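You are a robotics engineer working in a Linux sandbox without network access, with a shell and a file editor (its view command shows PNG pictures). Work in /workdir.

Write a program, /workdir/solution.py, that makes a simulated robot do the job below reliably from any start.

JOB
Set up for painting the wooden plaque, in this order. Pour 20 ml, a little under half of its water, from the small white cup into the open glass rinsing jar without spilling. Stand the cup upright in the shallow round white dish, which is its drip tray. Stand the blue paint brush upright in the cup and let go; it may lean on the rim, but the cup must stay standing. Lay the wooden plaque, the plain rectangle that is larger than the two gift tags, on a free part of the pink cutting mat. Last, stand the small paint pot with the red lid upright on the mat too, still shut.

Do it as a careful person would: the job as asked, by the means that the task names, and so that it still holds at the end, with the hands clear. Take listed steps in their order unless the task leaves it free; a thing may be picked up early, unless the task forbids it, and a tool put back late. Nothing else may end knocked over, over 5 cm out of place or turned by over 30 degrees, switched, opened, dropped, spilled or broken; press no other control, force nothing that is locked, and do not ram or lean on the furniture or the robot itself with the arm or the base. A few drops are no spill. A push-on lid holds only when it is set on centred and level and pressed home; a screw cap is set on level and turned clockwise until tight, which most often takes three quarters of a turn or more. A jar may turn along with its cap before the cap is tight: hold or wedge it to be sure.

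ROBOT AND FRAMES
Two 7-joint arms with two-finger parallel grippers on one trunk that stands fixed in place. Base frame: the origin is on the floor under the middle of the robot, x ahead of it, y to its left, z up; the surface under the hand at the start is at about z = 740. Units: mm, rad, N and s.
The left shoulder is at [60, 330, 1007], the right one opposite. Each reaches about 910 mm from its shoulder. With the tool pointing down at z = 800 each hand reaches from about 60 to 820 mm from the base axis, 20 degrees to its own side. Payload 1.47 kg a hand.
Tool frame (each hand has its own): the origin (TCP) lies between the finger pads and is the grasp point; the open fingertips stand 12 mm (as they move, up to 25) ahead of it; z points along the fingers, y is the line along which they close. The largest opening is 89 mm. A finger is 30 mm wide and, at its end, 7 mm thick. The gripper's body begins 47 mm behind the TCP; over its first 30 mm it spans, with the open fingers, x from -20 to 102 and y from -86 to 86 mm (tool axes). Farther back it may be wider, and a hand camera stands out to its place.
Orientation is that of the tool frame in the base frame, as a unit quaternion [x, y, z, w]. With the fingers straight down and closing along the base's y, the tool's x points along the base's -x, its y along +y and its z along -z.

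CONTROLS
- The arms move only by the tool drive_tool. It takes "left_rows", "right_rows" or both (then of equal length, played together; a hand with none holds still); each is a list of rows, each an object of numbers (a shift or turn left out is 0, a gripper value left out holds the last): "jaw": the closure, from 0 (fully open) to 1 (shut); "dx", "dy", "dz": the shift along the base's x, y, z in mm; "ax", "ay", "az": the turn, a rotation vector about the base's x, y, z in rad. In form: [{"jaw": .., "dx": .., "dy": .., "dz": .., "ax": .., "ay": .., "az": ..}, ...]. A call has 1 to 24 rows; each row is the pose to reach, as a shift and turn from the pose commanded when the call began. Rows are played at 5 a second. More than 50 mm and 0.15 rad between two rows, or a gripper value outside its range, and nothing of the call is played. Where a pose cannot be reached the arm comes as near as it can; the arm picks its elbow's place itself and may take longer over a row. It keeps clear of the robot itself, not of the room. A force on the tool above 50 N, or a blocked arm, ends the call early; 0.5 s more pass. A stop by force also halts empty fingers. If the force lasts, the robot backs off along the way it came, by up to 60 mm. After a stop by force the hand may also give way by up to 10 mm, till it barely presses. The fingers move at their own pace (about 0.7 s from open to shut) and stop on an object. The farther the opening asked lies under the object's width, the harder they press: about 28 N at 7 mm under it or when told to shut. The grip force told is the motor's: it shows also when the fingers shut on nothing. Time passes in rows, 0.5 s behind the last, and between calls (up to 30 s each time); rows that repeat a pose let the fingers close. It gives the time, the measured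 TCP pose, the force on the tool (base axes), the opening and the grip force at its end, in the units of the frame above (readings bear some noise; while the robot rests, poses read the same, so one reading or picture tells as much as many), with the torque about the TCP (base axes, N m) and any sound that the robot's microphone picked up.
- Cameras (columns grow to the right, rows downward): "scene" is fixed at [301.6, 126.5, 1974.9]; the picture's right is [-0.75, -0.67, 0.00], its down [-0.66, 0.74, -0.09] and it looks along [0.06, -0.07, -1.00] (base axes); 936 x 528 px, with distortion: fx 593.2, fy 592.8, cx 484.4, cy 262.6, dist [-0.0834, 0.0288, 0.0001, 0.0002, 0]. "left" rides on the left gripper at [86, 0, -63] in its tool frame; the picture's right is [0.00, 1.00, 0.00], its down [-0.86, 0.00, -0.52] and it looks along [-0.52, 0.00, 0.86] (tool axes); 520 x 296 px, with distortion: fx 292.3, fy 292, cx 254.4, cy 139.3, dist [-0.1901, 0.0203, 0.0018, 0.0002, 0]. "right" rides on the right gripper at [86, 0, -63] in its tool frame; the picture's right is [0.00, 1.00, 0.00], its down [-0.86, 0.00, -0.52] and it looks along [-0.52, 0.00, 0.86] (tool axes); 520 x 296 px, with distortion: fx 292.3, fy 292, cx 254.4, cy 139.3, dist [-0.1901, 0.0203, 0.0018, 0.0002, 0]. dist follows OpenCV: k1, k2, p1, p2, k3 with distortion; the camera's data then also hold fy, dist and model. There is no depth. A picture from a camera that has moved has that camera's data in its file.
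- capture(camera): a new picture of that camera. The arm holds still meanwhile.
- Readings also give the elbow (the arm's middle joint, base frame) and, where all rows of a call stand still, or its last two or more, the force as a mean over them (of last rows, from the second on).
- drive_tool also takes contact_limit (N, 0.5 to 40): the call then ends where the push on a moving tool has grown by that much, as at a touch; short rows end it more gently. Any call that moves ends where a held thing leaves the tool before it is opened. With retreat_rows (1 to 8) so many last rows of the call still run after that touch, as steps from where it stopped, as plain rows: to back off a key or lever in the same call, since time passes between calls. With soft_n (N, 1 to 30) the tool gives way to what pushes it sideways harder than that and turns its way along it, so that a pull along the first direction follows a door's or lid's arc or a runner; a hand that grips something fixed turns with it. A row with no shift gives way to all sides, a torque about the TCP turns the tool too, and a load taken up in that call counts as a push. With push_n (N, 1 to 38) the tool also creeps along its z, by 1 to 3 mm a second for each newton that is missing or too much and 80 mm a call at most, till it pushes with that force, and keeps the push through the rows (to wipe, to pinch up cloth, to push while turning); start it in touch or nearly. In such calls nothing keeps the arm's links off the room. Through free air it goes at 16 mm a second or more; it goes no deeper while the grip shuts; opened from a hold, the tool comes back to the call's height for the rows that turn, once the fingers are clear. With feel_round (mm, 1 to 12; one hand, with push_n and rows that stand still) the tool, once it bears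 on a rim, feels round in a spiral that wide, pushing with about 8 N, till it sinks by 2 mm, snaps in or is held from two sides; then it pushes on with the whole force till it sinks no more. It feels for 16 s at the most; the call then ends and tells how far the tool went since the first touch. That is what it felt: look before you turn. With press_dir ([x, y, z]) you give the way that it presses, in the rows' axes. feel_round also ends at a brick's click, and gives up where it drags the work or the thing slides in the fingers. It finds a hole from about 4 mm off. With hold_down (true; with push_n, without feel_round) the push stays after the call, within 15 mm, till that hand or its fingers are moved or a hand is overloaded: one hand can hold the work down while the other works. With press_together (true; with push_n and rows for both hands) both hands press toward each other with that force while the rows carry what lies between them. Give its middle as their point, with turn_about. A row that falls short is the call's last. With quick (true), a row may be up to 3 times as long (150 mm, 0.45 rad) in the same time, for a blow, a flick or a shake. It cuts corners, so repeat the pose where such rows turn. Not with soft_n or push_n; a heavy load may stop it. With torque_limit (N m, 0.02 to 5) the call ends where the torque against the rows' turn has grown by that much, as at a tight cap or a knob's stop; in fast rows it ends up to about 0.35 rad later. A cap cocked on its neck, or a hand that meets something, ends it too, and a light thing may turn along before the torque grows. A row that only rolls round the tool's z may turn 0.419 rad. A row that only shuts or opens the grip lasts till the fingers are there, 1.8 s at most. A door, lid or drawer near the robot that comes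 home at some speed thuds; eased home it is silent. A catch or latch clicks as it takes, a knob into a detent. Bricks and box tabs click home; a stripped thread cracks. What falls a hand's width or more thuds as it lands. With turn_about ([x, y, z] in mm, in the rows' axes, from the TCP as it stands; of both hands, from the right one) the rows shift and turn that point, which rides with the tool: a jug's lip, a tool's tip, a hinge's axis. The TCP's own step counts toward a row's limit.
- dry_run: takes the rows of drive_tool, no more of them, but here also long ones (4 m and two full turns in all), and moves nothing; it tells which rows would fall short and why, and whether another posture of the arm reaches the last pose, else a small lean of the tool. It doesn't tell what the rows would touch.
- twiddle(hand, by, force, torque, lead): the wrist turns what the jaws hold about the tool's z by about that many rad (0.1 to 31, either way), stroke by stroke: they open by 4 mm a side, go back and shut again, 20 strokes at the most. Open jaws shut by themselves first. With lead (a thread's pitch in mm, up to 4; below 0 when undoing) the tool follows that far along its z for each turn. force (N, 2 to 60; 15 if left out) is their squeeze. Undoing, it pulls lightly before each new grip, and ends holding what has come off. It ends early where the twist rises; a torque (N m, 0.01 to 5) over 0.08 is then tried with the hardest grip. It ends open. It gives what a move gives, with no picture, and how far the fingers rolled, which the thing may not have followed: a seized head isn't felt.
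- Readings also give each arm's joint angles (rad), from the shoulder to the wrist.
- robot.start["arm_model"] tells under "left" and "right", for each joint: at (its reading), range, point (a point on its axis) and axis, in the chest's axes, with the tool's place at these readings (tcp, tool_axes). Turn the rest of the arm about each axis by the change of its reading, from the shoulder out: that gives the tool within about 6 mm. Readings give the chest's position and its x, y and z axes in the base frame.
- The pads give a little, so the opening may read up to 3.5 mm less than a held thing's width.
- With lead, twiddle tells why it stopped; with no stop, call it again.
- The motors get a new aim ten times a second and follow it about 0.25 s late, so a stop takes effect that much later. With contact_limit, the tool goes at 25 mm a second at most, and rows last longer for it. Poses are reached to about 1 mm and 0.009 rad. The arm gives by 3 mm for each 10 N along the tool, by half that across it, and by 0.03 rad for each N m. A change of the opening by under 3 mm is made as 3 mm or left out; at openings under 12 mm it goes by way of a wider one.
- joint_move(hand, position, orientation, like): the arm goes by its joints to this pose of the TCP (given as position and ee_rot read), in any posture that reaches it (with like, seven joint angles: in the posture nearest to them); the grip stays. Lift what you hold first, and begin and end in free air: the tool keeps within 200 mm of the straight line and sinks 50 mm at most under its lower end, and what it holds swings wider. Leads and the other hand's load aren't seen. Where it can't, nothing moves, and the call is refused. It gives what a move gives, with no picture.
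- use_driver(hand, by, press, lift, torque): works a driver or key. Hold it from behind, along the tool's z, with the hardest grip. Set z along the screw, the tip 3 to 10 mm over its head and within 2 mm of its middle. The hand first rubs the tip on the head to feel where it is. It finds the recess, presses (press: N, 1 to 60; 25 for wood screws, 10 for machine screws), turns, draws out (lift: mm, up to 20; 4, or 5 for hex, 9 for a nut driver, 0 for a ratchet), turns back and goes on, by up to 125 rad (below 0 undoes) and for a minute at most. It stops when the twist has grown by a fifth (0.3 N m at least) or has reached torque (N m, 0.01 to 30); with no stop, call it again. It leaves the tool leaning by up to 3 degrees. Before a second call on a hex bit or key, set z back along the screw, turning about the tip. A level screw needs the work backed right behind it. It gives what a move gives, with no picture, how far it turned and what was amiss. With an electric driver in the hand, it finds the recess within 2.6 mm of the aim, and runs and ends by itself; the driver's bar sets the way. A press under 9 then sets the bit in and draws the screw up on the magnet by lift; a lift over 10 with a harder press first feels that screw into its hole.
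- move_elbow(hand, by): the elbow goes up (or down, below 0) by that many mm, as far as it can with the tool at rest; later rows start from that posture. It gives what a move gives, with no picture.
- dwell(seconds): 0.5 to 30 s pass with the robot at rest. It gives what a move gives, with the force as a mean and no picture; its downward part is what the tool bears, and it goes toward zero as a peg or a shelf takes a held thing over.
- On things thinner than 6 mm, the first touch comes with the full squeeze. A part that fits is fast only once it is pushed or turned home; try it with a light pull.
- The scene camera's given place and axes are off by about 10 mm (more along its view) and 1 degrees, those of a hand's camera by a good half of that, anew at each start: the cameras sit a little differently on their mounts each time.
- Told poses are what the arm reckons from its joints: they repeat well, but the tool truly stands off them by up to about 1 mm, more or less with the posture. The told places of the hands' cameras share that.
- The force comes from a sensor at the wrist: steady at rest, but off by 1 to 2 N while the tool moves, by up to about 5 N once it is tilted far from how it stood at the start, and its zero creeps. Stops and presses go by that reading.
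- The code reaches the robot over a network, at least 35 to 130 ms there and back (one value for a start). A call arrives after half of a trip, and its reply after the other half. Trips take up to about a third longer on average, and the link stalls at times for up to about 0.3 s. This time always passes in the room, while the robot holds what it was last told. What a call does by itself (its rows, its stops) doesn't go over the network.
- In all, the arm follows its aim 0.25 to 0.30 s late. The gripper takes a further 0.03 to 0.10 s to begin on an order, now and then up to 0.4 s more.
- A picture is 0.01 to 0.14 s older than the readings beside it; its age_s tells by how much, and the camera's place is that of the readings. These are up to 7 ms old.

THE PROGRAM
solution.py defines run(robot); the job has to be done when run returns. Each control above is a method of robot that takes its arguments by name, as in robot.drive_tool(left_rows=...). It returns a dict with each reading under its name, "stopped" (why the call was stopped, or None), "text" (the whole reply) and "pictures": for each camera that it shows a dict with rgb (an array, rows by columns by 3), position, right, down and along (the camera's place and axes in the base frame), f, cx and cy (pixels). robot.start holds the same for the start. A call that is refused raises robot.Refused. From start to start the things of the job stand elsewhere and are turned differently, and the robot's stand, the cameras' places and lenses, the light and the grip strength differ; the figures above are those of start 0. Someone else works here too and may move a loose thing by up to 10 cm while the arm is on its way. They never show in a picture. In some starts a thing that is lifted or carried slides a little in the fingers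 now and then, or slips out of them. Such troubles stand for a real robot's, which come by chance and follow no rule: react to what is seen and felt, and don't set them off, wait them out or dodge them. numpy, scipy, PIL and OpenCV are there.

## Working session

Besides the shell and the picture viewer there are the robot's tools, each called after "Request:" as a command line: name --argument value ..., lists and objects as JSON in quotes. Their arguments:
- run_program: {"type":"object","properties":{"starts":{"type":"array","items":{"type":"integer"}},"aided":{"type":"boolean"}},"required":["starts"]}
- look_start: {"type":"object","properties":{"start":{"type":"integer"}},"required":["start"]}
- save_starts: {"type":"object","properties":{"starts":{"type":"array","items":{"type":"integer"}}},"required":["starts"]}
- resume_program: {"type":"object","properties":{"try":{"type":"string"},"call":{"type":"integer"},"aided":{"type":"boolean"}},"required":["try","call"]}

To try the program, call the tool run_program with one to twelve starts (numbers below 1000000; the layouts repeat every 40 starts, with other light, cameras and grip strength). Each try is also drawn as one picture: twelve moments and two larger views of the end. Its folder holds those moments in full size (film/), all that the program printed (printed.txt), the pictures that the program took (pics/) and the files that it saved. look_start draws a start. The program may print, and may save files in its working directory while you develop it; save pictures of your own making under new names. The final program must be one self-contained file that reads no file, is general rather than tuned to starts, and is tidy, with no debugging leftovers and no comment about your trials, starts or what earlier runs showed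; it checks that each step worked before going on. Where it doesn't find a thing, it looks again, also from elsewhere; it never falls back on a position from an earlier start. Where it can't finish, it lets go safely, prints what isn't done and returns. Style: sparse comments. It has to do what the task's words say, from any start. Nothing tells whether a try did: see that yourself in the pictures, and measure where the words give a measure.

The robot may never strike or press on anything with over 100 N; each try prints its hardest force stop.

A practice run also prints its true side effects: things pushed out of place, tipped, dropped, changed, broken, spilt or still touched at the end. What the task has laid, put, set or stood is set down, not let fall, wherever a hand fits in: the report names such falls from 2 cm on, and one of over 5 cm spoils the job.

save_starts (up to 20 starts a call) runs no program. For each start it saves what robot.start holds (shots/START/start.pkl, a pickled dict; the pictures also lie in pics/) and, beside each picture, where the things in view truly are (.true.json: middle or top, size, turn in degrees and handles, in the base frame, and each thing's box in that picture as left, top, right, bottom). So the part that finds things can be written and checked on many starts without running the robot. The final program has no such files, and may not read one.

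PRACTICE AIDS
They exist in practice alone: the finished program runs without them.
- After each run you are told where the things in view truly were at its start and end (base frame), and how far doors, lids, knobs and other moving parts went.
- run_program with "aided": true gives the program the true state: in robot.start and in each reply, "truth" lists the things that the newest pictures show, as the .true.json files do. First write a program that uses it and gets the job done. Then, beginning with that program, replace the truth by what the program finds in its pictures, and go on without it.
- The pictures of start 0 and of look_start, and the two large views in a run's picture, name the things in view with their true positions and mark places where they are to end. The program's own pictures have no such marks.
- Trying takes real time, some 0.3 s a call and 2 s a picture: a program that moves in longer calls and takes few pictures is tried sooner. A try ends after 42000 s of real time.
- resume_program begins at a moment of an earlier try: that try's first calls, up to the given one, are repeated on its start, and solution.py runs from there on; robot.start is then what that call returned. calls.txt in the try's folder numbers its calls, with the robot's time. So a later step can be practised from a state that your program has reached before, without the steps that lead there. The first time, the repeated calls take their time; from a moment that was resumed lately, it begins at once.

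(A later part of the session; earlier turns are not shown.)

Request:
run_program --starts '[18,44,59,42,55,58]' --aided true

```text
start 18: the program ran to its end; ended at 331 s after 250 calls; force stops 0; side effects: none; picture: runs/026_start18/film.png
truly, at the start (base frame, mm): cup of clean water middle [215.0, -49.0, 770.0], turned -7.0 degrees; rinsing jar middle [239.0, -236.0, 782.0], turned -32.0 degrees; bead dish middle [420.0, -200.0, 752.0], turned -90.0 degrees; paint brush middle [284.0, 51.0, 745.0], turned 157.0 degrees; water cup top [215.0, -49.0, 744.0], turned -7.0 degrees; wooden plaque middle [234.0, 245.0, 743.0], turned 157.0 degrees; pink cutting mat top [650.0, 300.0, 742.0], turned -90.0 degrees; paint pot middle [410.0, 0.0, 760.0], turned -90.0 degrees; paint pot lid middle [410.0, 0.0, 776.0], turned -90.0 degrees; wooden gift tag middle [515.0, -200.0, 741.0], turned -96.0 degrees; wooden gift tag middle [510.0, -295.0, 741.0], turned -85.0 degrees; paper folding stick middle [535.0, -75.0, 743.0], turned -4.0 degrees; glue stick cap middle [655.0, -65.0, 816.0], turned -90.0 degrees
truly, at the end (base frame, mm): cup of clean water middle [420.0, -201.0, 778.0], turned -7.0 degrees; rinsing jar middle [239.0, -236.0, 782.0], turned -32.0 degrees; bead dish middle [420.0, -200.0, 752.0], turned -90.0 degrees; paint brush middle [443.0, -212.0, 836.0], turned 152.0 degrees; water cup top [420.0, -201.0, 752.0], turned -7.0 degrees; wooden plaque middle [595.0, 131.0, 745.0], turned -180.0 degrees; pink cutting mat top [650.0, 300.0, 742.0], turned -90.0 degrees; paint pot middle [534.0, 408.0, 762.0], turned -90.0 degrees; paint pot lid middle [534.0, 408.0, 778.0], turned -90.0 degrees; perforated card middle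 [545.0, 735.0, 742.0], its own corners [[467.0, 832.0, 740.0], [474.0, 633.0, 740.0], [623.0, 638.0, 740.0], [616.0, 837.0, 740.0]], 100% lying open
truly, parts that move: punch drawer slides from 0 (shut) to 92 (open) mm: 0 at the start, 0 to 0 on the way, 0 at the end
Setback: the plaque slipped out of the fingers
Done; about 19.2 ml poured.

start 44: the program ran to its end; ended at 353 s after 287 calls; force stops 0; side effects: none; picture: runs/026_start44/film.png
truly, at the start (base frame, mm): cup of clean water middle [275.0, -166.0, 770.0], turned -89.0 degrees; rinsing jar middle [371.0, 79.0, 782.0], turned 19.0 degrees; bead dish middle [398.0, -403.0, 752.0], turned 97.0 degrees; paint brush middle [320.0, -15.0, 745.0], turned 166.0 degrees; water cup top [275.0, -166.0, 744.0], turned -89.0 degrees; wooden plaque middle [416.0, 222.0, 743.0], turned 13.0 degrees; pink cutting mat top [700.0, 300.0, 742.0], turned -90.0 degrees; paint pot middle [460.0, 0.0, 760.0], turned -90.0 degrees; paint pot lid middle [460.0, 0.0, 776.0], turned -90.0 degrees; paper strip middle [600.0, 36.0, 740.0], its own corners [[502.0, 72.0, 740.0], [695.0, -10.0, 740.0], [699.0, -1.0, 740.0], [506.0, 81.0, 740.0]], 100% lying open; wooden gift tag middle [565.0, -200.0, 741.0], turned -96.0 degrees
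truly, at the end (base frame, mm): cup of clean water middle [396.0, -400.0, 778.0], turned -103.0 degrees; rinsing jar middle [371.0, 79.0, 782.0], turned 19.0 degrees; bead dish middle [391.0, -404.0, 752.0], turned 98.0 degrees; paint brush middle [402.0, -425.0, 835.0], turned 104.0 degrees; water cup top [396.0, -400.0, 752.0], turned -103.0 degrees; wooden plaque middle [619.0, 140.0, 745.0], turned 0.0 degrees; pink cutting mat top [700.0, 300.0, 742.0], turned -90.0 degrees; paint pot middle [587.0, 412.0, 762.0], turned -90.0 degrees; paint pot lid middle [587.0, 412.0, 778.0], turned -90.0 degrees
truly, parts that move: punch drawer slides from 0 (shut) to 92 (open) mm: 0 at the start, 0 to 0 on the way, 0 at the end
Setback: the brush slipped out of the fingers
Setback: the cup is not where it was seen
Setback: the right hand does not find the cup
Done; about 22.2 ml poured.

start 59: the program ran to its end; ended at 356 s after 280 calls; force stops 0; side effects: none; picture: runs/026_start59/film.png
truly, at the start (base frame, mm): cup of clean water middle [282.0, -367.0, 770.0], turned 162.0 degrees; rinsing jar middle [255.0, -191.0, 782.0], turned 73.0 degrees; bead dish middle [404.0, -295.0, 752.0], turned -129.0 degrees; paint brush middle [261.0, 135.0, 745.0], turned -108.0 degrees; water cup top [282.0, -367.0, 744.0], turned 162.0 degrees; wooden plaque middle [352.0, 315.0, 743.0], turned -179.0 degrees; pink cutting mat top [650.0, 300.0, 742.0], turned -90.0 degrees; paint pot middle [410.0, 0.0, 760.0], turned -90.0 degrees; wooden gift tag middle [515.0, -200.0, 741.0], turned -96.0 degrees; wooden gift tag middle [510.0, -295.0, 741.0], turned -85.0 degrees; paint pot lid middle [410.0, 0.0, 776.0], turned -90.0 degrees; paper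 folding stick middle [535.0, -75.0, 743.0], turned -4.0 degrees; glue stick cap middle [655.0, -65.0, 816.0], turned -90.0 degrees; eraser middle [650.0, -140.0, 745.0], turned -22.0 degrees; glue stick middle [655.0, -65.0, 778.0], turned -90.0 degrees; green-backed scouring sponge middle [630.0, -425.0, 756.0]
truly, at the end (base frame, mm): cup of clean water middle [404.0, -296.0, 778.0], turned -173.0 degrees; rinsing jar middle [255.0, -191.0, 782.0], turned 73.0 degrees; bead dish middle [404.0, -295.0, 752.0], turned -129.0 degrees; paint brush middle [411.0, -321.0, 836.0], turned 104.0 degrees; water cup top [404.0, -296.0, 752.0], turned -173.0 degrees; wooden plaque middle [567.0, 140.0, 745.0], turned 180.0 degrees; pink cutting mat top [650.0, 300.0, 742.0], turned -90.0 degrees; perforated card middle [545.0, 735.0, 742.0], its own corners [[467.0, 832.0, 740.0], [474.0, 632.0, 740.0], [624.0, 638.0, 740.0], [617.0, 837.0, 740.0]], 100% lying open
truly, parts that move: corner rounder button slides from 0 (shut) to 8 (open) mm: -0 at the start, -0 to -0 on the way, -0 at the end
Setback: the fingertips did not find the table beside the brush
Done; about 23.0 ml poured.

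start 42: the program ran to its end; ended at 449 s after 357 calls; force stops 0; side effects: none; picture: runs/026_start42/film.png
truly, at the start (base frame, mm): cup of clean water middle [372.0, -347.0, 770.0], turned 160.0 degrees; rinsing jar middle [247.0, -26.0, 782.0], turned -59.0 degrees; bead dish middle [332.0, -225.0, 752.0], turned 136.0 degrees; paint brush middle [218.0, 167.0, 745.0], turned 84.0 degrees; water cup top [372.0, -347.0, 744.0], turned 160.0 degrees; wooden plaque middle [320.0, 115.0, 743.0], turned -120.0 degrees; pink cutting mat top [650.0, 350.0, 742.0], turned -90.0 degrees; paint pot middle [410.0, 50.0, 760.0], turned -90.0 degrees; paint pot lid middle [410.0, 50.0, 776.0], turned -90.0 degrees; wooden gift tag middle [515.0, -150.0, 741.0], turned -96.0 degrees; wooden gift tag middle [510.0, -245.0, 741.0], turned -85.0 degrees; paper strip middle [550.0, 86.0, 740.0], its own corners [[452.0, 122.0, 740.0], [645.0, 40.0, 740.0], [649.0, 49.0, 740.0], [456.0, 131.0, 740.0]], 100% lying open; glue stick cap middle [655.0, -15.0, 816.0], turned -90.0 degrees
truly, at the end (base frame, mm): cup of clean water middle [335.0, -227.0, 778.0], turned -159.0 degrees; rinsing jar middle [247.0, -26.0, 782.0], turned -59.0 degrees; bead dish middle [332.0, -225.0, 752.0], turned 136.0 degrees; paint brush middle [338.0, -253.0, 836.0], turned 94.0 degrees; water cup top [335.0, -227.0, 752.0], turned -159.0 degrees; wooden plaque middle [593.0, 187.0, 745.0], turned -10.0 degrees; pink cutting mat top [650.0, 350.0, 742.0], turned -90.0 degrees; paint pot middle [537.0, 468.0, 762.0], turned -89.0 degrees; paint pot lid middle [537.0, 468.0, 778.0], turned -89.0 degrees
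truly, parts that move: punch drawer slides from 0 (shut) to 92 (open) mm: 0 at the start, 0 to 0 on the way, 0 at the end
Setback: the cup shifted in the fingers
Setback: the brush shifted in the fingers
Setback: the plaque slipped out of the fingers
Done; about 21.8 ml poured.

start 55: the program ran to its end; ended at 311 s after 237 calls; force stops 0; side effects: something was spilt; picture: runs/026_start55/film.png
truly, at the start (base frame, mm): cup of clean water middle [198.0, -16.0, 770.0], turned 96.0 degrees; rinsing jar middle [226.0, -213.0, 782.0], turned -140.0 degrees; bead dish middle [386.0, -203.0, 752.0], turned 33.0 degrees; paint brush middle [267.0, 90.0, 745.0], turned -151.0 degrees; water cup top [198.0, -16.0, 744.0], turned 96.0 degrees; wooden plaque middle [386.0, 378.0, 743.0], turned -176.0 degrees; pink cutting mat top [650.0, 350.0, 742.0], turned -90.0 degrees; paint pot middle [410.0, 50.0, 760.0], turned -90.0 degrees; glue stick cap middle [655.0, -15.0, 816.0], turned -90.0 degrees; paint pot lid middle [410.0, 50.0, 776.0], turned -90.0 degrees; paper folding stick middle [535.0, -25.0, 743.0], turned -4.0 degrees; wooden gift tag middle [515.0, -150.0, 741.0], turned -96.0 degrees; glue stick middle [655.0, -15.0, 778.0], turned -90.0 degrees; eraser middle [650.0, -90.0, 745.0], turned -22.0 degrees; wooden gift tag middle [510.0, -245.0, 741.0], turned -85.0 degrees; paper strip middle [550.0, 86.0, 740.0], its own corners [[452.0, 122.0, 740.0], [645.0, 40.0, 740.0], [649.0, 49.0, 740.0], [456.0, 131.0, 740.0]], 100% lying open
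truly, at the end (base frame, mm): cup of clean water middle [385.0, -203.0, 778.0], turned 92.0 degrees; rinsing jar middle [226.0, -213.0, 782.0], turned -139.0 degrees; bead dish middle [386.0, -203.0, 752.0], turned 33.0 degrees; paint brush middle [397.0, -226.0, 835.0], turned 117.0 degrees; wooden plaque middle [569.0, 188.0, 745.0], turned -180.0 degrees; pink cutting mat top [650.0, 350.0, 742.0], turned -90.0 degrees; paint pot middle [668.0, 191.0, 762.0], turned -60.0 degrees
truly, parts that move: corner rounder button slides from 0 (shut) to 8 (open) mm: -0 at the start, -0 to -0 on the way, -0 at the end
Setback: the brush slipped out of the fingers
Done; about 22.1 ml poured.

start 58: the program ran to its end; ended at 358 s after 267 calls; force stops 0; side effects: none; picture: runs/026_start58/film.png
truly, at the start (base frame, mm): cup of clean water middle [215.0, -49.0, 770.0], turned -7.0 degrees; rinsing jar middle [239.0, -236.0, 782.0], turned -32.0 degrees; bead dish middle [420.0, -200.0, 752.0], turned -90.0 degrees; paint brush middle [284.0, 51.0, 745.0], turned 157.0 degrees; water cup top [215.0, -49.0, 744.0], turned -7.0 degrees; wooden plaque middle [234.0, 245.0, 743.0], turned 157.0 degrees; pink cutting mat top [650.0, 300.0, 742.0], turned -90.0 degrees; paint pot middle [410.0, 0.0, 760.0], turned -90.0 degrees; paint pot lid middle [410.0, 0.0, 776.0], turned -90.0 degrees; wooden gift tag middle [515.0, -200.0, 741.0], turned -96.0 degrees; paper folding stick middle [535.0, -75.0, 743.0], turned -4.0 degrees; glue stick cap middle [655.0, -65.0, 816.0], turned -90.0 degrees; wooden gift tag middle [510.0, -295.0, 741.0], turned -85.0 degrees; paper strip middle [550.0, 36.0, 740.0], its own corners [[452.0, 72.0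, 740.0], [645.0, -10.0, 740.0], [649.0, -1.0, 740.0], [456.0, 81.0, 740.0]], 100% lying open
truly, at the end (base frame, mm): cup of clean water middle [421.0, -202.0, 778.0], turned -16.0 degrees; rinsing jar middle [239.0, -236.0, 782.0], turned -32.0 degrees; bead dish middle [420.0, -200.0, 752.0], turned -90.0 degrees; paint brush middle [444.0, -213.0, 836.0], turned 151.0 degrees; water cup top [421.0, -202.0, 752.0], turned -16.0 degrees; wooden plaque middle [567.0, 141.0, 745.0], turned -180.0 degrees; pink cutting mat top [650.0, 300.0, 742.0], turned -90.0 degrees; paint pot middle [535.0, 417.0, 762.0], turned -90.0 degrees; paint pot lid middle [535.0, 417.0, 778.0], turned -90.0 degrees; perforated card middle [545.0, 735.0, 742.0], its own corners [[467.0, 832.0, 740.0], [474.0, 632.0, 740.0], [624.0, 638.0, 740.0], [617.0, 837.0, 740.0]], 100% lying open
truly, parts that move: punch drawer slides from 0 (shut) to 92 (open) mm: 0 at the start, 0 to 0 on the way, 0 at the end
Setback: the fingers missed the brush
Setback: the brush slipped out of the fingers
Done; about 23.3 ml poured.
```

```bash
cd /workdir/dev; ls; wc -l p*.py; cd ../runs/026_start55; ls; cut -c1-170 log.txt | grep -v "drive\|note(\|dry no" | head -80
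```

```text
b1.py
b2.py
b3.py
b4.py
b5.py
b6.py
build.sh
cal.py
crop.py
crop2.py
cuponly.py
e1.py
ed.py
ev.py
fix.pkl
forceshift.py
ih.py
ih2.py
lay.py
lv.py
mat.py
mlib.py
mont.py
multi.py
nocup.py
nopour.py
p1_vision.py
p2_measure.py
p3_motion.py
p4_old.py
p4_run019.bak
p4_task.py
pours.py
prof.py
sheet.py
t1.py
t2.py
t3.py
t4.py
t5.py
t6.py
tail.py
view.py
wake.py
xl.py
xlib.py
  449 p1_vision.py
   77 p2_measure.py
  232 p3_motion.py
  493 p4_old.py
  604 p4_task.py
   16 pours.py
   10 prof.py
 1881 total
calls.txt
film
film.png
log.txt
pics
printed.txt
shots.pkl
solution.py
   0.0 > survey( L)
   2.9  joint R 0  [ 291.1 -579.3 1056.9] w 88.9 l0.25 j [-0.8 -0.5 -0.   2.2 -0.   1.4 -2. ] 
   4.8  joint L 0  [ 400.   269.8 1047. ] w 88.9 l-0.07 j [ 0.2 -0.5 -0.   2.2 -0.   1.4 -1.6] 
   7.3  pic 0 left
   9.8  pic 1 left
  13.2  pic 2 left
  16.5  pic 3 left
  20.8  pic 4 left
  22.8  pic 5 left
  22.8  calibrate = [-1.8  0.4  5.4  0.   0.   0. ]
  37.5 joint L 0  [ 399.5  270.4 1047.2] w 88.9 l-0.16 j [ 0.2 -0.5 -0.   2.2 -0.   1.4 -1.6] 12s
  37.5 > survey( R)
  39.6  joint L 0  [ 289.8  580.6 1057.1] w 88.9 l-0.07 j [-0.8 -0.5 -0.   2.2 -0.   1.4 -2. ] 
  42.4  joint R 0  [ 399.6 -270.5 1046.8] w 88.9 l-0.07 j [ 0.2 -0.5 -0.   2.2 -0.   1.4 -1.6] 
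  45.1  pic 6 right
  47.5  pic 7 right
  51.8  pic 8 right
  55.0  pic 9 right
  59.4  pic 10 right
  62.2  pic 11 right
  62.2  calibrate = [-2.7 -3.5  8.1 -0.  -0.  -0. ]
  62.2 > pour_and_stand( R)
  76.8  joint R 0  [ 399.9 -270.1 1047.6] w 88.9 l0.02 j [ 0.2 -0.5 -0.   2.2 -0.   1.4 -1.6] 12s
  76.8  > locate( R cup)
  79.8   approach = [<[203 -30 937] y-75 l20>]
  79.8   pic 12 right
  79.8  < locate = S([198.7 -15.6 800. ] a0 s0.99)
  79.8  > read_level( R S([198.7 -15.6 800. ] a0 s0.99))
  82.0   approach = [<[202 -31 852] y-75 l0>]
  82.0   pic 13 right
  82.0   water_depth = 16.15
  83.5   approach = [<[205 -39 849] y-75 l10>]
  83.5   pic 14 right
  83.5   water_depth = 16.17
  83.5  < read_level = [16.16 S([198.8 -15.  800. ] a0 s0.99)]
  83.5  > take( R cup S([198.8 -15.  800. ] a0 s0.99))
  86.6   approach = [<[201 -18 859] y-45 l40> <[201 -18 779] y-45 l40>]
  86.6   pic 15 right
  90.8    pic 16 right
  90.8   confirm( R cup [198.3 -14.7 800. ]) = [198.4 -14.4 800. ]
  94.2    pic 17 right
  94.2   confirm( R cup [198.3 -14.7 800. ]) = [198.7 -14.1 800. ]
  95.6  < take = [198.9 -14.1 800. ]
  95.6   pic 18 right
  95.6   fit_held_rim = [[199.9 -12.7 800.2] 0.51]
  95.6  cup_in_hand( R 0.06) = [[ 17.5   1.8 -13.2] 0.70]
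  97.2  tilt_to_leave = 1.13
  97.2  > tip_cup( R 1.13)
  97.2    pic 19 right cup of clean water@[199. -15. 800.] tilt0 yaw96.0 rel[-2.5 -0.3  9.5]
  97.2    fit_held_rim = [[199.6 -12.8 830.1] 0.56]
  97.2   cup_in_hand( R 0.06) = [[ 17.5   1.8 -13.2] 0.70]
 101.5   approach = [<[ 271 -260  880] y-45 l40> <[ 236 -225  870] y-45 l40> <[ 240 -228  870] y-45 l-25>]
 101.5    pic 20 right cup of clean water@[ 269. -257.  871.] tilt0 yaw96.0 rel[-2.8  0.2  9.6]
 101.5   confirm( R jar [ 226.8 -212.8  825. ]) = [ 226.7 -212.4  825. ]
 101.5    pic 21 right
 101.5    fit_held_rim = [[ 269.1 -255.3  901.1] 0.56]
 101.5   cup_in_hand( R 0.06) = [[ 17.5   1.7 -13.2] 0.70]
 105.4    pic 22 right cup of clean water@[ 243. -230.  868.] tilt30 yaw91.0 rel[-2.9  0.   9.2]
 105.4   confirm( R jar [ 226.7 -212.4  825. ]) = [ 226.2 -211.7  825. ]
 105.4    pic 23 right
 105.4    fit_held_rim = [[ 232.3 -217.2  893.6] 0.41]
 105.4   cup_in_hand( R 0.06) = [[ 17.4   1.8 -13.3] 0.70]
 113.7  > stand_cup( R)
 113.7    pic 24 right cup of clean water@[ 233. -221.  861.] tilt0 yaw96.0 rel[-2.2 -0.  10.4]
 113.7    fit_held_rim = [[ 233.6 -219.6  891.6] 0.55]
 113.7   cup_in_hand( R 0.21) = [[ 17.5   1.6 -13.1] 0.70]
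 117.0   approach = [<[ 389 -207  837] y-45 l40> <[ 389 -207  787] y-45 l40>]
 117.0    pic 25 right cup of clean water@[ 386. -205.  827.] tilt0 yaw91.0 rel[-3.6 -0.2  9.2]
 117.0   confirm( R dish [ 386.4 -202.8  764. ]) = [ 385.9 -201.7  764. ]
 117.0    pic 26 right
 117.0    fit_held_rim = [[ 386.1 -203.   857.4] 0.47]
 117.0   cup_in_hand( R 0.21) = [[ 16.8   1.8 -13.7] 0.70]
 117.0   > lower( R <[ 388 -206  787] y-45 l40> 12)
 122.2    pic 27 right cup of clean water@[ 385. -203.  778.] tilt0 yaw92.0 rel[-3.1  0.3  9.3]
 122.2   confirm( R dish [ 385.9 -201.7  764. ]) = [ 386.2 -201.6  764. ]
 125.9   > locate( R cup)
 128.0    approach = [<[ 396 -212  945] y-45 l20>]
 128.0    pic 28 right
 128.0   < locate = S([ 384.9 -202.3  808. ] a0 s1.00)
 128.0  < stand_cup = S([ 384.9 -202.3  808. ] a0 s1.00)
```

```bash
cd /workdir/dev; cat p4_task.py
```

```text
# ---------------------------------------------------------------- the job

class Job:
    def __init__(self, robot):
        self.robot = robot
        self.hands = self.left, self.right = Hand(robot, "left"), Hand(robot, "right")
        self.leads = {name: [] for name in NAMES}
        self.base = dict.fromkeys(NAMES, TABLE)
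        self.mat, self.tried = np.empty((0, 3)), []
        self.handle = self.full = self.first_rim = None
        self.poured = self.allowance = 0.0

    def other(self, hand):
        return self.left if hand is self.right else self.right

    def held(self):
        return [hand.load.name for hand in self.hands if hand.load]

    # Knowing where things are

    def note(self, view, names=NAMES):
        """Take in what a view shows; gives the things that it shows for sure."""
        sure = {}
        for name in names:
            if name not in self.held() and not (name == "brush" and self.handle is not None):
                sightings = find(view, name, self.base[name])
                if sightings and sightings[0].score > SURE[name] and view.grain_size(sightings[0].at) < 1.7:
                    sure[name], self.leads[name] = sightings[0], sightings[:1]
                elif not self.known(name):
                    doubtful = [s._replace(score=min(s.score, SURE[name])) for s in sightings]
                    self.leads[name] = sorted(self.leads[name] + doubtful, key=lambda s: -s.score)
        return sure

    def known(self, name):
        return next((lead for lead in self.leads[name] if lead.score > SURE[name]), None)

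    def posts(self, hand, without=()):
        """What a hand has to keep clear of, as upright cylinders."""
        posts = [[*self.other(hand).pose.p[:2], np.inf, 125]]
        for name, leads in self.leads.items():
            if leads and name not in (*without, *self.held()):
                at, angle, _ = leads[0]
                if name in ROUND:
                    posts.append([*at, ROUND[name].radius])
                else:
                    runs, radius = ((-20, 20), 38) if name == "plaque" else (range(-85, 86, 17), 8)
                    posts += [[*(at + run * heading(angle)), radius] for run in runs]
        if self.handle is not None:
            posts += [[*point, 12] for point in self.handle]
        return np.array(posts)

    def survey(self, hand):
        """Look over the hand's side of the table from several sides, which also calibrates its camera."""
        self.begin(hand)
        views = []
        for farther in (0, 40):
            for x, y, distance, yaw, lean in SURVEY:
                target = np.array([x + farther, hand.sign * y, TABLE])
                pose = hand.looking(target, distance, hand.sign * rad(yaw), rad(lean))
                if hand.can_follow([pose]):
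                    hand.move(pose)
                    views.append(hand.view())
            mount = calibrate(views)
            if mount is not None:
                break
        else:
            raise Snag(f"the {hand.side} camera's pictures don't agree")
        hand.mount, points = mount, plane_grid(WORK_AREA, TABLE + MAT_TOP, 10.0)
        for view in views:
            view.correct(mount)
            self.note(view)
            self.mat = np.concatenate([self.mat, points[bare_mat(view, points)]])

    def look(self, hand, target, distance, lean=None, keep_off=None):
        """A view of a place; past the load, if there is one."""
        if lean is None:
            lean = hand.pose.lean if hand.load else rad(20)
        yaws = [hand.pose.yaw, *hand.yaws(target, period=rad(30))]
        if keep_off is not None:
            yaws = [yaw for yaw in yaws if abs(wrapped(yaw - keep_off)) > 1]
        aside = 0.25 * distance * (self.held() == ["brush"])
        self.approach(hand, [[hand.looking(target, distance, yaw, lean).aside(aside)] for yaw in yaws])
        return hand.view()

    def locate(self, hand, name):
        """A fresh, close sighting: first where the thing was last seen, then all over the table."""
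        for target, distance in self.places_to_look(hand, name):
            try:
                sure = self.note(self.look(hand, target, distance))
                if name in sure and (distance > CLOSE or np.linalg.norm((sure[name].at - target)[:2]) > 50):
                    sure = self.note(self.look(hand, sure[name].at, CLOSE))
            except OutOfReach:
                continue
            if name in sure:
                return sure[name]
        raise (Snag if hand.load else OutOfReach)(f"the {hand.side} hand does not find the {name}")

    def recall(self, hand, name):
        return self.known(name) or self.locate(hand, name)

    def places_to_look(self, hand, name):
        tried = []

        def leads():
            for lead in self.leads[name][:1 if hand.load else 4]:
                if all(np.linalg.norm(lead.at - at) > 40 for at in tried):
                    tried.append(lead.at)
                    yield from ((lead.at, distance) for distance in (CLOSE, FAR))

        yield from leads()
        self.leads[name] = [lead._replace(score=0.0) for lead in self.leads[name][:1]]
        if not hand.load:
            self.note(View(self.robot.capture(camera="scene")["pictures"]["scene"]), [name])
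            yield from leads()
            last = tried[0] if tried else hand.pose.p
            grid = box((280, 520), hand.sign * np.arange(-170, 600, 160), [TABLE])
            for target in sorted(grid, key=lambda at: np.linalg.norm(at - last)):
                yield target, FAR
            yield from leads()

    # Getting about

    def route(self, hand, goal, then=()):
        """A way up, across and down to the goal that clears the known things and that the arm can follow."""
        start, shape, posts = hand.pose, hand.shape(), self.posts(hand)
        middle = Pose(*((a + b) / 2 for a, b in zip(start, goal)))
        floor = CRUISE if not hand.load and np.linalg.norm((goal.p - start.p)[:2]) > 60 else TABLE
        for low in sorted({max(pose.p[2], floor) for pose in (start, goal)}, reverse=True):
            for via in ([], [middle.shifted(110 * heading(hand.bearing(middle.p)))]):
                for z in np.arange(low, low + 260, 10):
                    legs = [pose.at_height(max(z, pose.p[2])) for pose in (start, *via, goal)]
                    shapes = (pose.point(shape) for a, b in zip(legs, legs[1:]) for pose in between(a, b, 25, 0.25))
                    if all(clearance(points, posts) > 12 and points[:, 2].min() > TABLE + 15 for points in shapes):
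                        way = [pose for pose in legs if min(np.linalg.norm(pose.p - e.p) for e in (start, goal)) > 2]
                        if hand.can_follow([*way, goal, *then]):
                            return [*way, goal]
                        break
        return None

    def approach(self, hand, plans, costs=None, shape=None, without=()):
        """Of several lists of poses, pick a roomy, easy and little tried one, and go to its first pose."""
        shape, posts = hand.shape() if shape is None else shape, self.posts(hand, without)
        ranked = []
        for k, plan in enumerate(plans):
            gap = hand.room(plan, shape, posts)
            if gap > 1:
                cost = (costs[k] if costs else 0) + 10 * sum(plan[0].gap_to(pose) < 12 for pose in self.tried)
                ranked.append((cost + hand.strain(plan[0]) + 3 * max(25 - gap, 0), k))
        for _, k in sorted(ranked)[:24]:
            way = self.route(hand, plans[k][0], plans[k][1:])
            if way:
                self.tried.append(plans[k][0])
                hand.move(*way)
                return plans[k]
        raise OutOfReach(f"the {hand.side} hand has no free way")

    def withdraw(self, hand, goal):
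        if np.linalg.norm(hand.pose.p - goal.p) > 10:
            if hand.pose.p[2] < FREE_AIR:
                inward = hand.ready.p - hand.pose.p
                plans = [[hand.pose._replace(lean=lean).shifted(share * inward).at_height(FREE_AIR + 5)]
                         for share in (0, 0.3, 0.6, 1) for lean in (hand.pose.lean, 0.0)]
                self.approach(hand, plans, [20 * k for k in range(len(plans))])
            hand.fold(goal)

    def begin(self, hand):
        """Start a step with the other hand out of the way and this one in an easy posture."""
        self.withdraw(self.other(hand), self.other(hand).rest)
        self.withdraw(hand, hand.ready)

    # Taking and leaving

    def grasps(self, hand, name, seen, anyhow=False):
        """The poses in which a thing can be taken, each with a cost."""
        if name == "cup":
            return [(holding([0, 0, 6], seen.at - 26 * UP, yaw, CUP_LEAN), 0) for yaw in hand.yaws(seen.at)]
        if name == "pot":
            return [(Pose(seen.at - 10 * UP, yaw, rad(lean)), lean) for lean in (0, 20) for yaw in hand.yaws(seen.at)]
        if name == "plaque":
            period, choices = np.pi, product((0, -20, 20, -36, 36), (0, 20, -20), [0])
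        elif anyhow:
            period, choices = np.pi, product((0, -35, 35, -65, 65), (0, 20, -20), [0])
        else:
            period, choices = 2 * np.pi, product((-5, -20), (30, 20), (0, -7, 7, -14, 14))
        foot, choices = np.r_[seen.at[:2], self.base[name]], np.array(list(choices))
        return [(holding([-15 * np.sign(lean), 0, tip_ahead(OPENING[name])], foot + along * heading(seen.angle),
                         yaw, rad(lean)), np.abs([along, lean, skew] - choices[0]) @ [1, 1, 3])
                for along, lean, skew in choices for yaw in hand.yaws(foot, seen.angle + np.pi + rad(skew), period)]

    def hover_over(self, hand, name, seen, anyhow):
        """Go above a grasp and see that the thing is still there; gives the grasp and the latest sighting."""
        seen_twice = False
        for _ in range(4):
            grasps, costs = zip(*self.grasps(hand, name, seen, anyhow))
            without = (name, "dish") if self.base[name] > TABLE + 5 else (name,)
            _, grasp = self.approach(hand, [[g.shifted(HOVER[name] * UP), g] for g in grasps], costs,
                                     hand_shape(OPENING[name]), without)
            fresh = self.note(hand.view(), [name]).get(name)
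            if fresh and np.linalg.norm(fresh.at - seen.at) < 8:
                turn = wrapped(2 * (fresh.angle - seen.angle)) / 2
                if abs(turn) < rad(6):
                    return grasp._replace(yaw=grasp.yaw + turn).shifted(fresh.at - seen.at), fresh
            if seen_twice and not fresh:
                return grasp, seen
            before, seen = seen, self.locate(hand, name)
            seen_twice = np.linalg.norm(seen.at - before.at) < 4
        raise Snag(f"the {name} is not where it was seen")

    def take(self, hand, name, seen, anyhow=False):
        """Shut the fingers on a thing, without lifting it; gives the middle of its top."""
        grasp, seen = self.hover_over(hand, name, seen, anyhow)
        hand.open_to(OPENING[name])
        if name in ROUND:
            hand.move(grasp.at_height(hand.pose.p[2]))
            for above in (45, 0):
                if hand.move(grasp.shifted(above * UP), step=15, touch=4):
                    raise Snag(f"the hand met something on its way to the {name}")
                if name == "cup":
                    self.confirm(hand, name, seen.at)
        else:
            above = hand.feel_down(grasp)
            if above is None or above > 5:
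                raise Snag(f"the fingertips did not find the table beside the {name}")
            hand.move(hand.pose.shifted(UP * (tip_ahead(WIDTH[name]) - tip_ahead(OPENING[name]) + 1)))
        hand.open_to(WIDTH[name] - 9)
        if not hand.grips(WIDTH[name]):
            raise Snag(f"the fingers missed the {name}")
        centre = seen.at - hand.R[:, 1] * hand.pose.local(seen.at)[1]
        hand.load = Load(name, hand.pose.local(body(name, centre, hand.pose.yaw)), WIDTH[name], hand.pose)
        return centre

    def confirm(self, hand, name, at):
        """The middle of a round thing's top, which may be partly hidden; it has to be where it was seen."""
        centre, share = fit_rim(hand.view(), name, at)
        if share < 0.25 or np.linalg.norm(centre - at) > 6:
            raise Moved(f"the {name} is not where it was seen")
        return centre

    def bring_to(self, hand, name, plan):
        """Carry the load to a round thing. The plan gives the arguments of an approach to the thing's top."""
        for again in range(4):
            seen = self.locate(hand, name) if again else self.recall(hand, name)
            yaw = self.approach(hand, *plan(seen.at))[0].yaw
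            try:
                return self.confirm(hand, name, seen.at), yaw
            except Moved as snag:
                self.setback(snag)
        raise Snag(f"the {name} does not stay where it is seen")

    def lower(self, hand, pose, slack):
        """Lower the load till it rests, which has to be about where the pose says."""
        above = hand.feel_down(pose)
        if above is None or above > slack:
            raise Snag(f"the {hand.load.name} did not come to rest at the right height")

    def release(self, hand, way=UP):
        name, hand.load = hand.load.name, None
        hand.open_to(min(WIDTH[name] + 20, OPENING[name]))
        hand.move(hand.pose.shifted(60 * way), step=20)
        hand.open_to(FULL_OPENING)

    def move_to(self, hand, centre, places, period):
        """Set a thing just taken down at one of the places: a cost, the middle of its top and a yaw, up to a period."""
        name, top, lean = hand.load.name, hand.pose.local(centre), hand.pose.lean
        hand.move(hand.pose.shifted(42 * UP), step=15)
        poses, costs = zip(*[(holding(top, at, yaw, lean), cost)
                             for cost, at, angle in places for yaw in hand.yaws(at, angle, period)])
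        _, goal = self.approach(hand, [[pose.shifted(42 * UP), pose] for pose in poses], costs,
                                hand_shape(WIDTH[name] + 18))
        self.lower(hand, goal, 30)
        self.leads[name] = [Sighting(goal.point(top), goal.yaw, 1.0)]
        self.release(hand)

    def recover(self, hand):
        """Put any load back where it came from and get the hand clear."""
        hand.straighten()
        if hand.load:
            source = hand.load.source
            self.approach(hand, [[source.shifted(45 * UP)]], without=NAMES)
            hand.move(source.shifted(-7 * UP), step=5, touch=3)
            self.release(hand)
        elif hand.pose.p[2] < CRUISE - 30:
            hand.open_to(hand.opening + 12)
            hand.move(hand.pose.at_height(CRUISE - 25), step=20)
        if hand.opening < FULL_OPENING - 4:
            hand.open_to(FULL_OPENING)
        self.withdraw(hand, hand.rest)

    # The cup

    def read_level(self, hand, seen):
        """The depth of the water below the rim of the standing cup."""
        depths = []
        for lean in (0, 10, 5):
            view = self.look(hand, seen.at, 135, rad(lean))
            fresh = self.note(view, ["cup"]).get("cup")
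            if fresh:
                away = fresh.at - view.p
                spokes = heading(np.arctan2(away[1], away[0]) + np.linspace(-0.65, 0.65, 60))
                depths.append(water_depth(view, fresh.at, UP, spokes))
            seen = fresh or self.locate(hand, "cup")
            depths = [depth for depth in depths if depth]
            if len(depths) > 1 and abs(depths[-1] - depths[-2]) < 1.5:
                return np.mean(depths[-2:]), seen
        raise Snag("the water level in the cup is unclear")

    def cup_in_hand(self, hand, most):
        """The middle of the held cup's rim in the tool frame, and the lean of the hand at which it is upright.
        As it slides the cup may swivel about the fingertips, by so much at the most."""
        view, frame = hand.view(masked=False), Pose(np.zeros(3), 0.0, CUP_LEAN).R.T
        rim, share = fit_held_rim(view, hand.R @ frame, hand.pose.point(hand.load.shape[:12].mean(0)))
        rim = hand.pose.local(rim)
        if self.first_rim is None:
            self.first_rim = rim
        back, _, up = (rim - self.first_rim) @ frame
        if share < 0.25 or abs(back / CUP_LEVER) > most or abs(up) > 14:
            raise Snag("the cup shifted in the fingers")
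        upright = Pose(np.zeros(3), 0.0, CUP_LEAN - min(back, abs(up)) / CUP_LEVER)
        hand.load = hand.load._replace(shape=upright.local(body("cup", upright.point(rim), 0.0)))
        return rim, upright.lean

    def lift_cup(self, hand, seen):
        self.take(hand, "cup", seen)
        self.first_rim = None
        self.cup_in_hand(hand, POUR_SWIVEL)
        hand.move(hand.pose.shifted(30 * UP), step=10)

    def tip_cup(self, hand, tilt):
        """Tilt the cup about its lip over the jar, and right it again."""
        def lip_over(jar, yaw, angle, beyond=LIP_BEYOND):
            lip = rim + ROUND["cup"].radius * np.array([np.cos(upright), 0, np.sin(upright)])
            above = ROUND["cup"].height * np.cos(angle) + 6
            return holding(lip, jar - beyond * heading(yaw) + above * UP, yaw, upright - angle)

        def plan(jar):
            return [[lip_over(jar, yaw, 0.0, -40).shifted(10 * UP), lip_over(jar, yaw, 0.0), lip_over(jar, yaw, tilt)]
                    for yaw in hand.yaws(jar)], None, None, ["jar"]

        rim, upright = self.cup_in_hand(hand, POUR_SWIVEL)
        jar, yaw = self.bring_to(hand, "jar", plan)
        rim, upright = self.cup_in_hand(hand, POUR_SWIVEL)
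        try:
            hand.move(*[lip_over(jar, yaw, angle) for angle in np.arange(0, rad(31), rad(5))])
            self.confirm(hand, "jar", jar)
            rim, upright = self.cup_in_hand(hand, POUR_SWIVEL)
            pouring = [lip_over(jar, yaw, angle) for angle in np.linspace(rad(30), tilt, POUR_ROWS + 1)[1:]]
            hand.follow(pouring + pouring[-1:] * (24 - POUR_ROWS))
        finally:
            angles = np.arange(upright - hand.pose.lean, 0, -rad(7))[1:]
            hand.follow([lip_over(jar, yaw, angle) for angle in (*angles, 0.0)])

    def stand_cup(self, hand):
        def standing(dish, yaw):
            return holding(rim, np.r_[dish[:2], TABLE + DISH_FLOOR + ROUND["cup"].height], yaw, upright)

        def plan(dish):
            poses = [standing(dish, yaw) for yaw in hand.yaws(dish)]
            return [[pose.shifted(50 * UP), pose] for pose in poses], None, hand.shape(60), ["dish"]

        rim, upright = self.cup_in_hand(hand, CARRY_SWIVEL)
        dish, yaw = self.bring_to(hand, "dish", plan)
        rim, upright = self.cup_in_hand(hand, CARRY_SWIVEL)
        self.lower(hand, standing(dish, yaw), 12)
        self.confirm(hand, "dish", dish)
        self.base["cup"], self.leads["cup"] = TABLE + DISH_FLOOR, [Sighting(standing(dish, yaw).point(rim), 0.0, 1.0)]
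        self.release(hand)
        return self.locate(hand, "cup")

    def off_dish(self, cup):
        return np.linalg.norm((cup.at - self.leads["dish"][0].at)[:2])

    def pour_and_stand(self, hand):
        self.begin(hand)
        for name in ("jar", "dish"):
            self.recall(hand, name)
        cup, tipped = self.locate(hand, "cup"), False
        base = TABLE + DISH_FLOOR * (self.off_dish(cup) < ROUND["dish"].radius)
        if base != self.base["cup"]:
            self.base["cup"] = base
            cup = self.locate(hand, "cup")
        for _ in range(4):
            depth, cup = self.read_level(hand, cup)
            self.full = self.full or depth
            self.poured = ML_PER_MM * (depth - self.full)
            short = self.poured < AMOUNT - SHORTFALL
            if not short and self.off_dish(cup) < 15:
                return
            self.lift_cup(hand, cup)
            if short:
                self.allowance += TOP_UP * tipped
                self.tip_cup(hand, tilt_to_leave(self.full + (AMOUNT + self.allowance) / ML_PER_MM))
                tipped = True
            cup = self.stand_cup(hand)
        raise Snag("too little water left the cup")

    # The brush

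    def brush_in_hand(self, hand, pinch, axis):
        """The held brush's tip in the tool frame; it may have slid along its axis, but not swivelled."""
        ends, score = brush_marks(hand.view(masked=False), hand.pose.point(pinch), hand.R @ axis,
                                  np.arange(-20.0, 130.0, 0.5))
        length = ends.mean() + (BRUSH_HEAD + BRISTLES) / 2
        if score < 0.45 or length < 75 or abs(ends[1] - ends[0] - (BRUSH_HEAD - BRISTLES)) > 3:
            raise Snag("the brush shifted in the fingers")
        return pinch + length * axis

    def shift_brush(self, hand):
        """Lay the brush, which lies badly for the right hand, a little way off among the other things."""
        self.begin(hand)
        seen = self.locate(hand, "brush")
        points = np.concatenate([body(name, *lead[:2]) for name in NAMES if (lead := self.known(name))])
        posts, shape = self.posts(self.right, ["brush"])[1:], hand_shape(OPENING["brush"])
        moves = [(np.linalg.norm(shift) / 4 + 15 * abs(turn), seen.at + shift, turn)
                 for shift in box(*[range(-140, 141, 28)] * 2, [0]) for turn in rad(np.arange(-150, 181, 30))
                 if turn or np.linalg.norm(shift) > 50]

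        def suits(place):
            brush = body("brush", *place[:2])
            return (np.all((brush > points.min(0) - 1) & (brush < points.max(0) + 1)) and clearance(brush, posts) > 25
                    and any(self.right.room([grasp.shifted(130 * UP), grasp], shape, posts) > 15
                            for grasp, cost in self.grasps(self.right, "brush", place) if not cost))

        places = list(islice((move for move in sorted(moves, key=lambda move: move[0])
                              if suits(seen._replace(at=move[1], angle=seen.angle + move[2]))), 16))
        if not places:
            raise Snag("there is no better place for the brush")
        centre = self.take(hand, "brush", seen, anyhow=True)
        self.move_to(hand, centre, [(cost, at, hand.pose.yaw + turn) for cost, at, turn in places], 2 * np.pi)

    def take_brush(self):
        self.begin(self.right)
        self.recall(self.right, "cup")
        return self.take(self.right, "brush", self.locate(self.right, "brush"))

    def stand_brush(self, helper):
        def tip_at(rim, yaw, ahead, above):
            return holding(tip, rim - ahead * heading(yaw) + above * UP, yaw, BRUSH_SLANT - pitch)

        def plan(rim):
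            yaws, pots = hand.yaws(rim), [lead.at for lead in self.leads["pot"][:1]]
            costs = [sum(max(170 - np.linalg.norm((rim + 70 * heading(yaw) - pot)[:2]), 0) / 3 for pot in pots)
                     for yaw in yaws]
            plans = [[tip_at(rim, yaw, 20, 14).aside(40), tip_at(rim, yaw, 9, 3 - CUP_DEPTH)] for yaw in yaws]
            return plans, costs, hand_shape(OPENING["brush"])

        hand = self.right
        if self.handle is not None and self.brush_stands():
            return
        try:
            centre = self.take_brush()
        except OutOfReach:
            self.shift_brush(helper)
            centre = self.take_brush()
        axis, middle, pitch = hand.pose.front @ hand.R, hand.pose.local(centre), np.pi / 2 - hand.pose.lean
        pinch = middle + axis * (-9 - middle[0]) / axis[0]
        hand.move(hand.pose.shifted(30 * UP), step=15)
        tip = self.brush_in_hand(hand, pinch, axis)
        rim, yaw = self.bring_to(hand, "cup", plan)
        tip = self.brush_in_hand(hand, pinch, axis)
        hand.move(tip_at(rim, yaw, -4, 14), step=15)
        try:
            hand.move(tip_at(rim, yaw, 9, 3 - CUP_DEPTH), step=5, touch=3)
            if hand.pose.point(tip)[2] > rim[2] - 40:
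                raise Snag("the brush met something on its way into the cup")
            self.confirm(hand, "cup", rim)
        except Snag:
            hand.move(tip_at(rim, yaw, -4, 20), step=10)
            raise
        self.handle = rim + np.linspace(0, 115, 6)[:, None] * (UP + 0.55 * heading(yaw))
        self.release(hand, -hand.R[:, 2])
        if not self.brush_stands():
            raise Snag("the brush is not standing in the cup")

    def brush_stands(self):
        """Whether views from two sides show the cup upright with the brush in it."""
        hand, rim = self.right, self.leads["cup"][0].at
        views = [self.look(hand, rim + 30 * UP, 290, rad(10))]
        for _ in range(3):
            views = [views[-1], self.look(hand, rim + 30 * UP, 290, rad(10), keep_off=hand.pose.yaw)]
            fitted, share = max((fit_rim(view, "cup", rim) for view in views), key=lambda fit: fit[1])
            line, score = standing_brush(views, fitted)
            if share > 0.5 and score > 0.5:
                self.handle = line[8:]
                return True
        self.handle = None
        return False

    # The mat

    def spots_on_mat(self, hand, name):
        """The best free places for a thing: with room all round, and near the arm."""
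        if name == "plaque":
            outline, angles = plaque_outline(0.0, 6)[0].reshape(-1, 3), rad(np.arange(0, 180, 10))
            outline = np.concatenate([outline, box((-0.5, 0.5), (-0.5, 0.5), [0]) * PLAQUE])
        else:
            outline, angles = circle(20) * ROUND[name].radius, [0.0]
        if len(self.mat) < 100:
            self.survey(hand)
        if len(self.mat) < 100:
            raise OutOfReach(f"the {hand.side} hand does not find the mat")
        target = np.median(self.mat, 0) - [40, 0, 0]
        views = [self.look(hand, target, FAR, rad(15))]
        views.append(self.look(hand, target, FAR, rad(15), keep_off=hand.pose.yaw))
        spots = free_spots(views, outline, angles)
        if not spots:
            self.mat = self.mat[:0]
            raise Snag(f"the mat has no room for the {name}")
        rated = [(2 * max(22 - margin, 0) + np.linalg.norm(at - hand.shoulder) / 15, at, angle)
                 for at, angle, margin in spots]
        best = []
        for cost, at, angle in sorted(rated, key=lambda spot: spot[0]):
            if len(best) < 8 and all(np.linalg.norm(at - spot[1]) > 25 for spot in best):
                best.append((cost, at, angle))
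        return best

    def put_on_mat(self, hand, name):
        self.begin(hand)
        spots = self.spots_on_mat(hand, name)
        centre = self.take(hand, name, self.locate(hand, name))
        height = (centre[2] - self.base[name]) * UP
        self.move_to(hand, centre, [(cost, at + height, angle) for cost, at, angle in spots],
                     np.pi if name == "plaque" else rad(30))
        self.base[name] = TABLE + MAT_TOP
        if not self.on_mat(hand, name):
            raise Snag(f"the {name} is not on a free part of the mat")

    def on_mat(self, hand, name):
        """Whether a close view shows the thing the right way up with bare mat all round it."""
        view = self.look(hand, self.leads[name][0].at, CLOSE)
        seen = self.note(view, [name]).get(name)
        if not seen:
            return False
        if name == "plaque":
            points, normals = plaque_outline(seen.angle, 12)
            ring = (points + 4 * normals).reshape(-1, 3)
        else:
            ring = circle(48) * (ROUND[name].radius + 4)
        ring += np.r_[seen.at[:2], TABLE + MAT_TOP]
        view.hide(body(name, seen.at, seen.angle))
        return bare_mat(view, ring).sum() >= max(0.85 * np.isfinite(view.sample(ring, "red")).sum(), 12)

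    # The whole

    def setback(self, snag):
        print(f"Setback: {snag}")
        if isinstance(snag, Slipped):
            last = self.leads[snag.name][0]
            self.leads[snag.name] = [Sighting(np.r_[snag.place[:2], last.at[2]], last.angle, 0.0)]

    def review(self, hand):
        """See that what was done earlier still holds, and redo what doesn't."""
        self.begin(self.right)
        if not self.brush_stands():
            self.stand_brush(hand)
        self.begin(self.left)
        for name in ("plaque", "pot"):
            if not self.on_mat(self.left, name):
                self.put_on_mat(self.left, name)

    def attempt(self, step, hand, *arguments, tries=8):
        """Do a step. After a setback start it afresh, with the other hand if this one can't get there."""
        self.tried = []
        for left in reversed(range(tries)):
            try:
                if hand.mount is None:
                    self.survey(hand)
                return step(hand, *arguments)
            except (Snag, self.robot.Refused) as snag:
                self.setback(snag)
                self.clear_up()
                if not left:
                    raise
                if isinstance(snag, OutOfReach):
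                    hand = self.other(hand)

    def clear_up(self):
        for hand in sorted(self.hands, key=lambda hand: not hand.load):
            for _ in range(3):
                try:
                    self.recover(hand)
                    break
                except (Snag, self.robot.Refused) as snag:
                    self.setback(snag)


def run(robot):
    job = Job(robot)
    steps = [("looking over the table", job.begin, job.left),
             ("pouring 20 ml and standing the cup in the dish", job.pour_and_stand, job.right),
             ("standing the brush in the cup", job.stand_brush, job.right),
             ("laying the plaque on the mat", job.put_on_mat, job.left, "plaque"),
             ("standing the pot on the mat", job.put_on_mat, job.left, "pot"),
             ("checking that it all holds", job.review, job.right)]
    try:
        while steps:
            job.attempt(*steps[0][1:])
            steps.pop(0)
        print(f"Done; about {job.poured:.1f} ml poured.")
    except (Snag, robot.Refused):
        print("Not done: " + ", ".join(what for what, *_ in steps))
    finally:
        job.clear_up()
```

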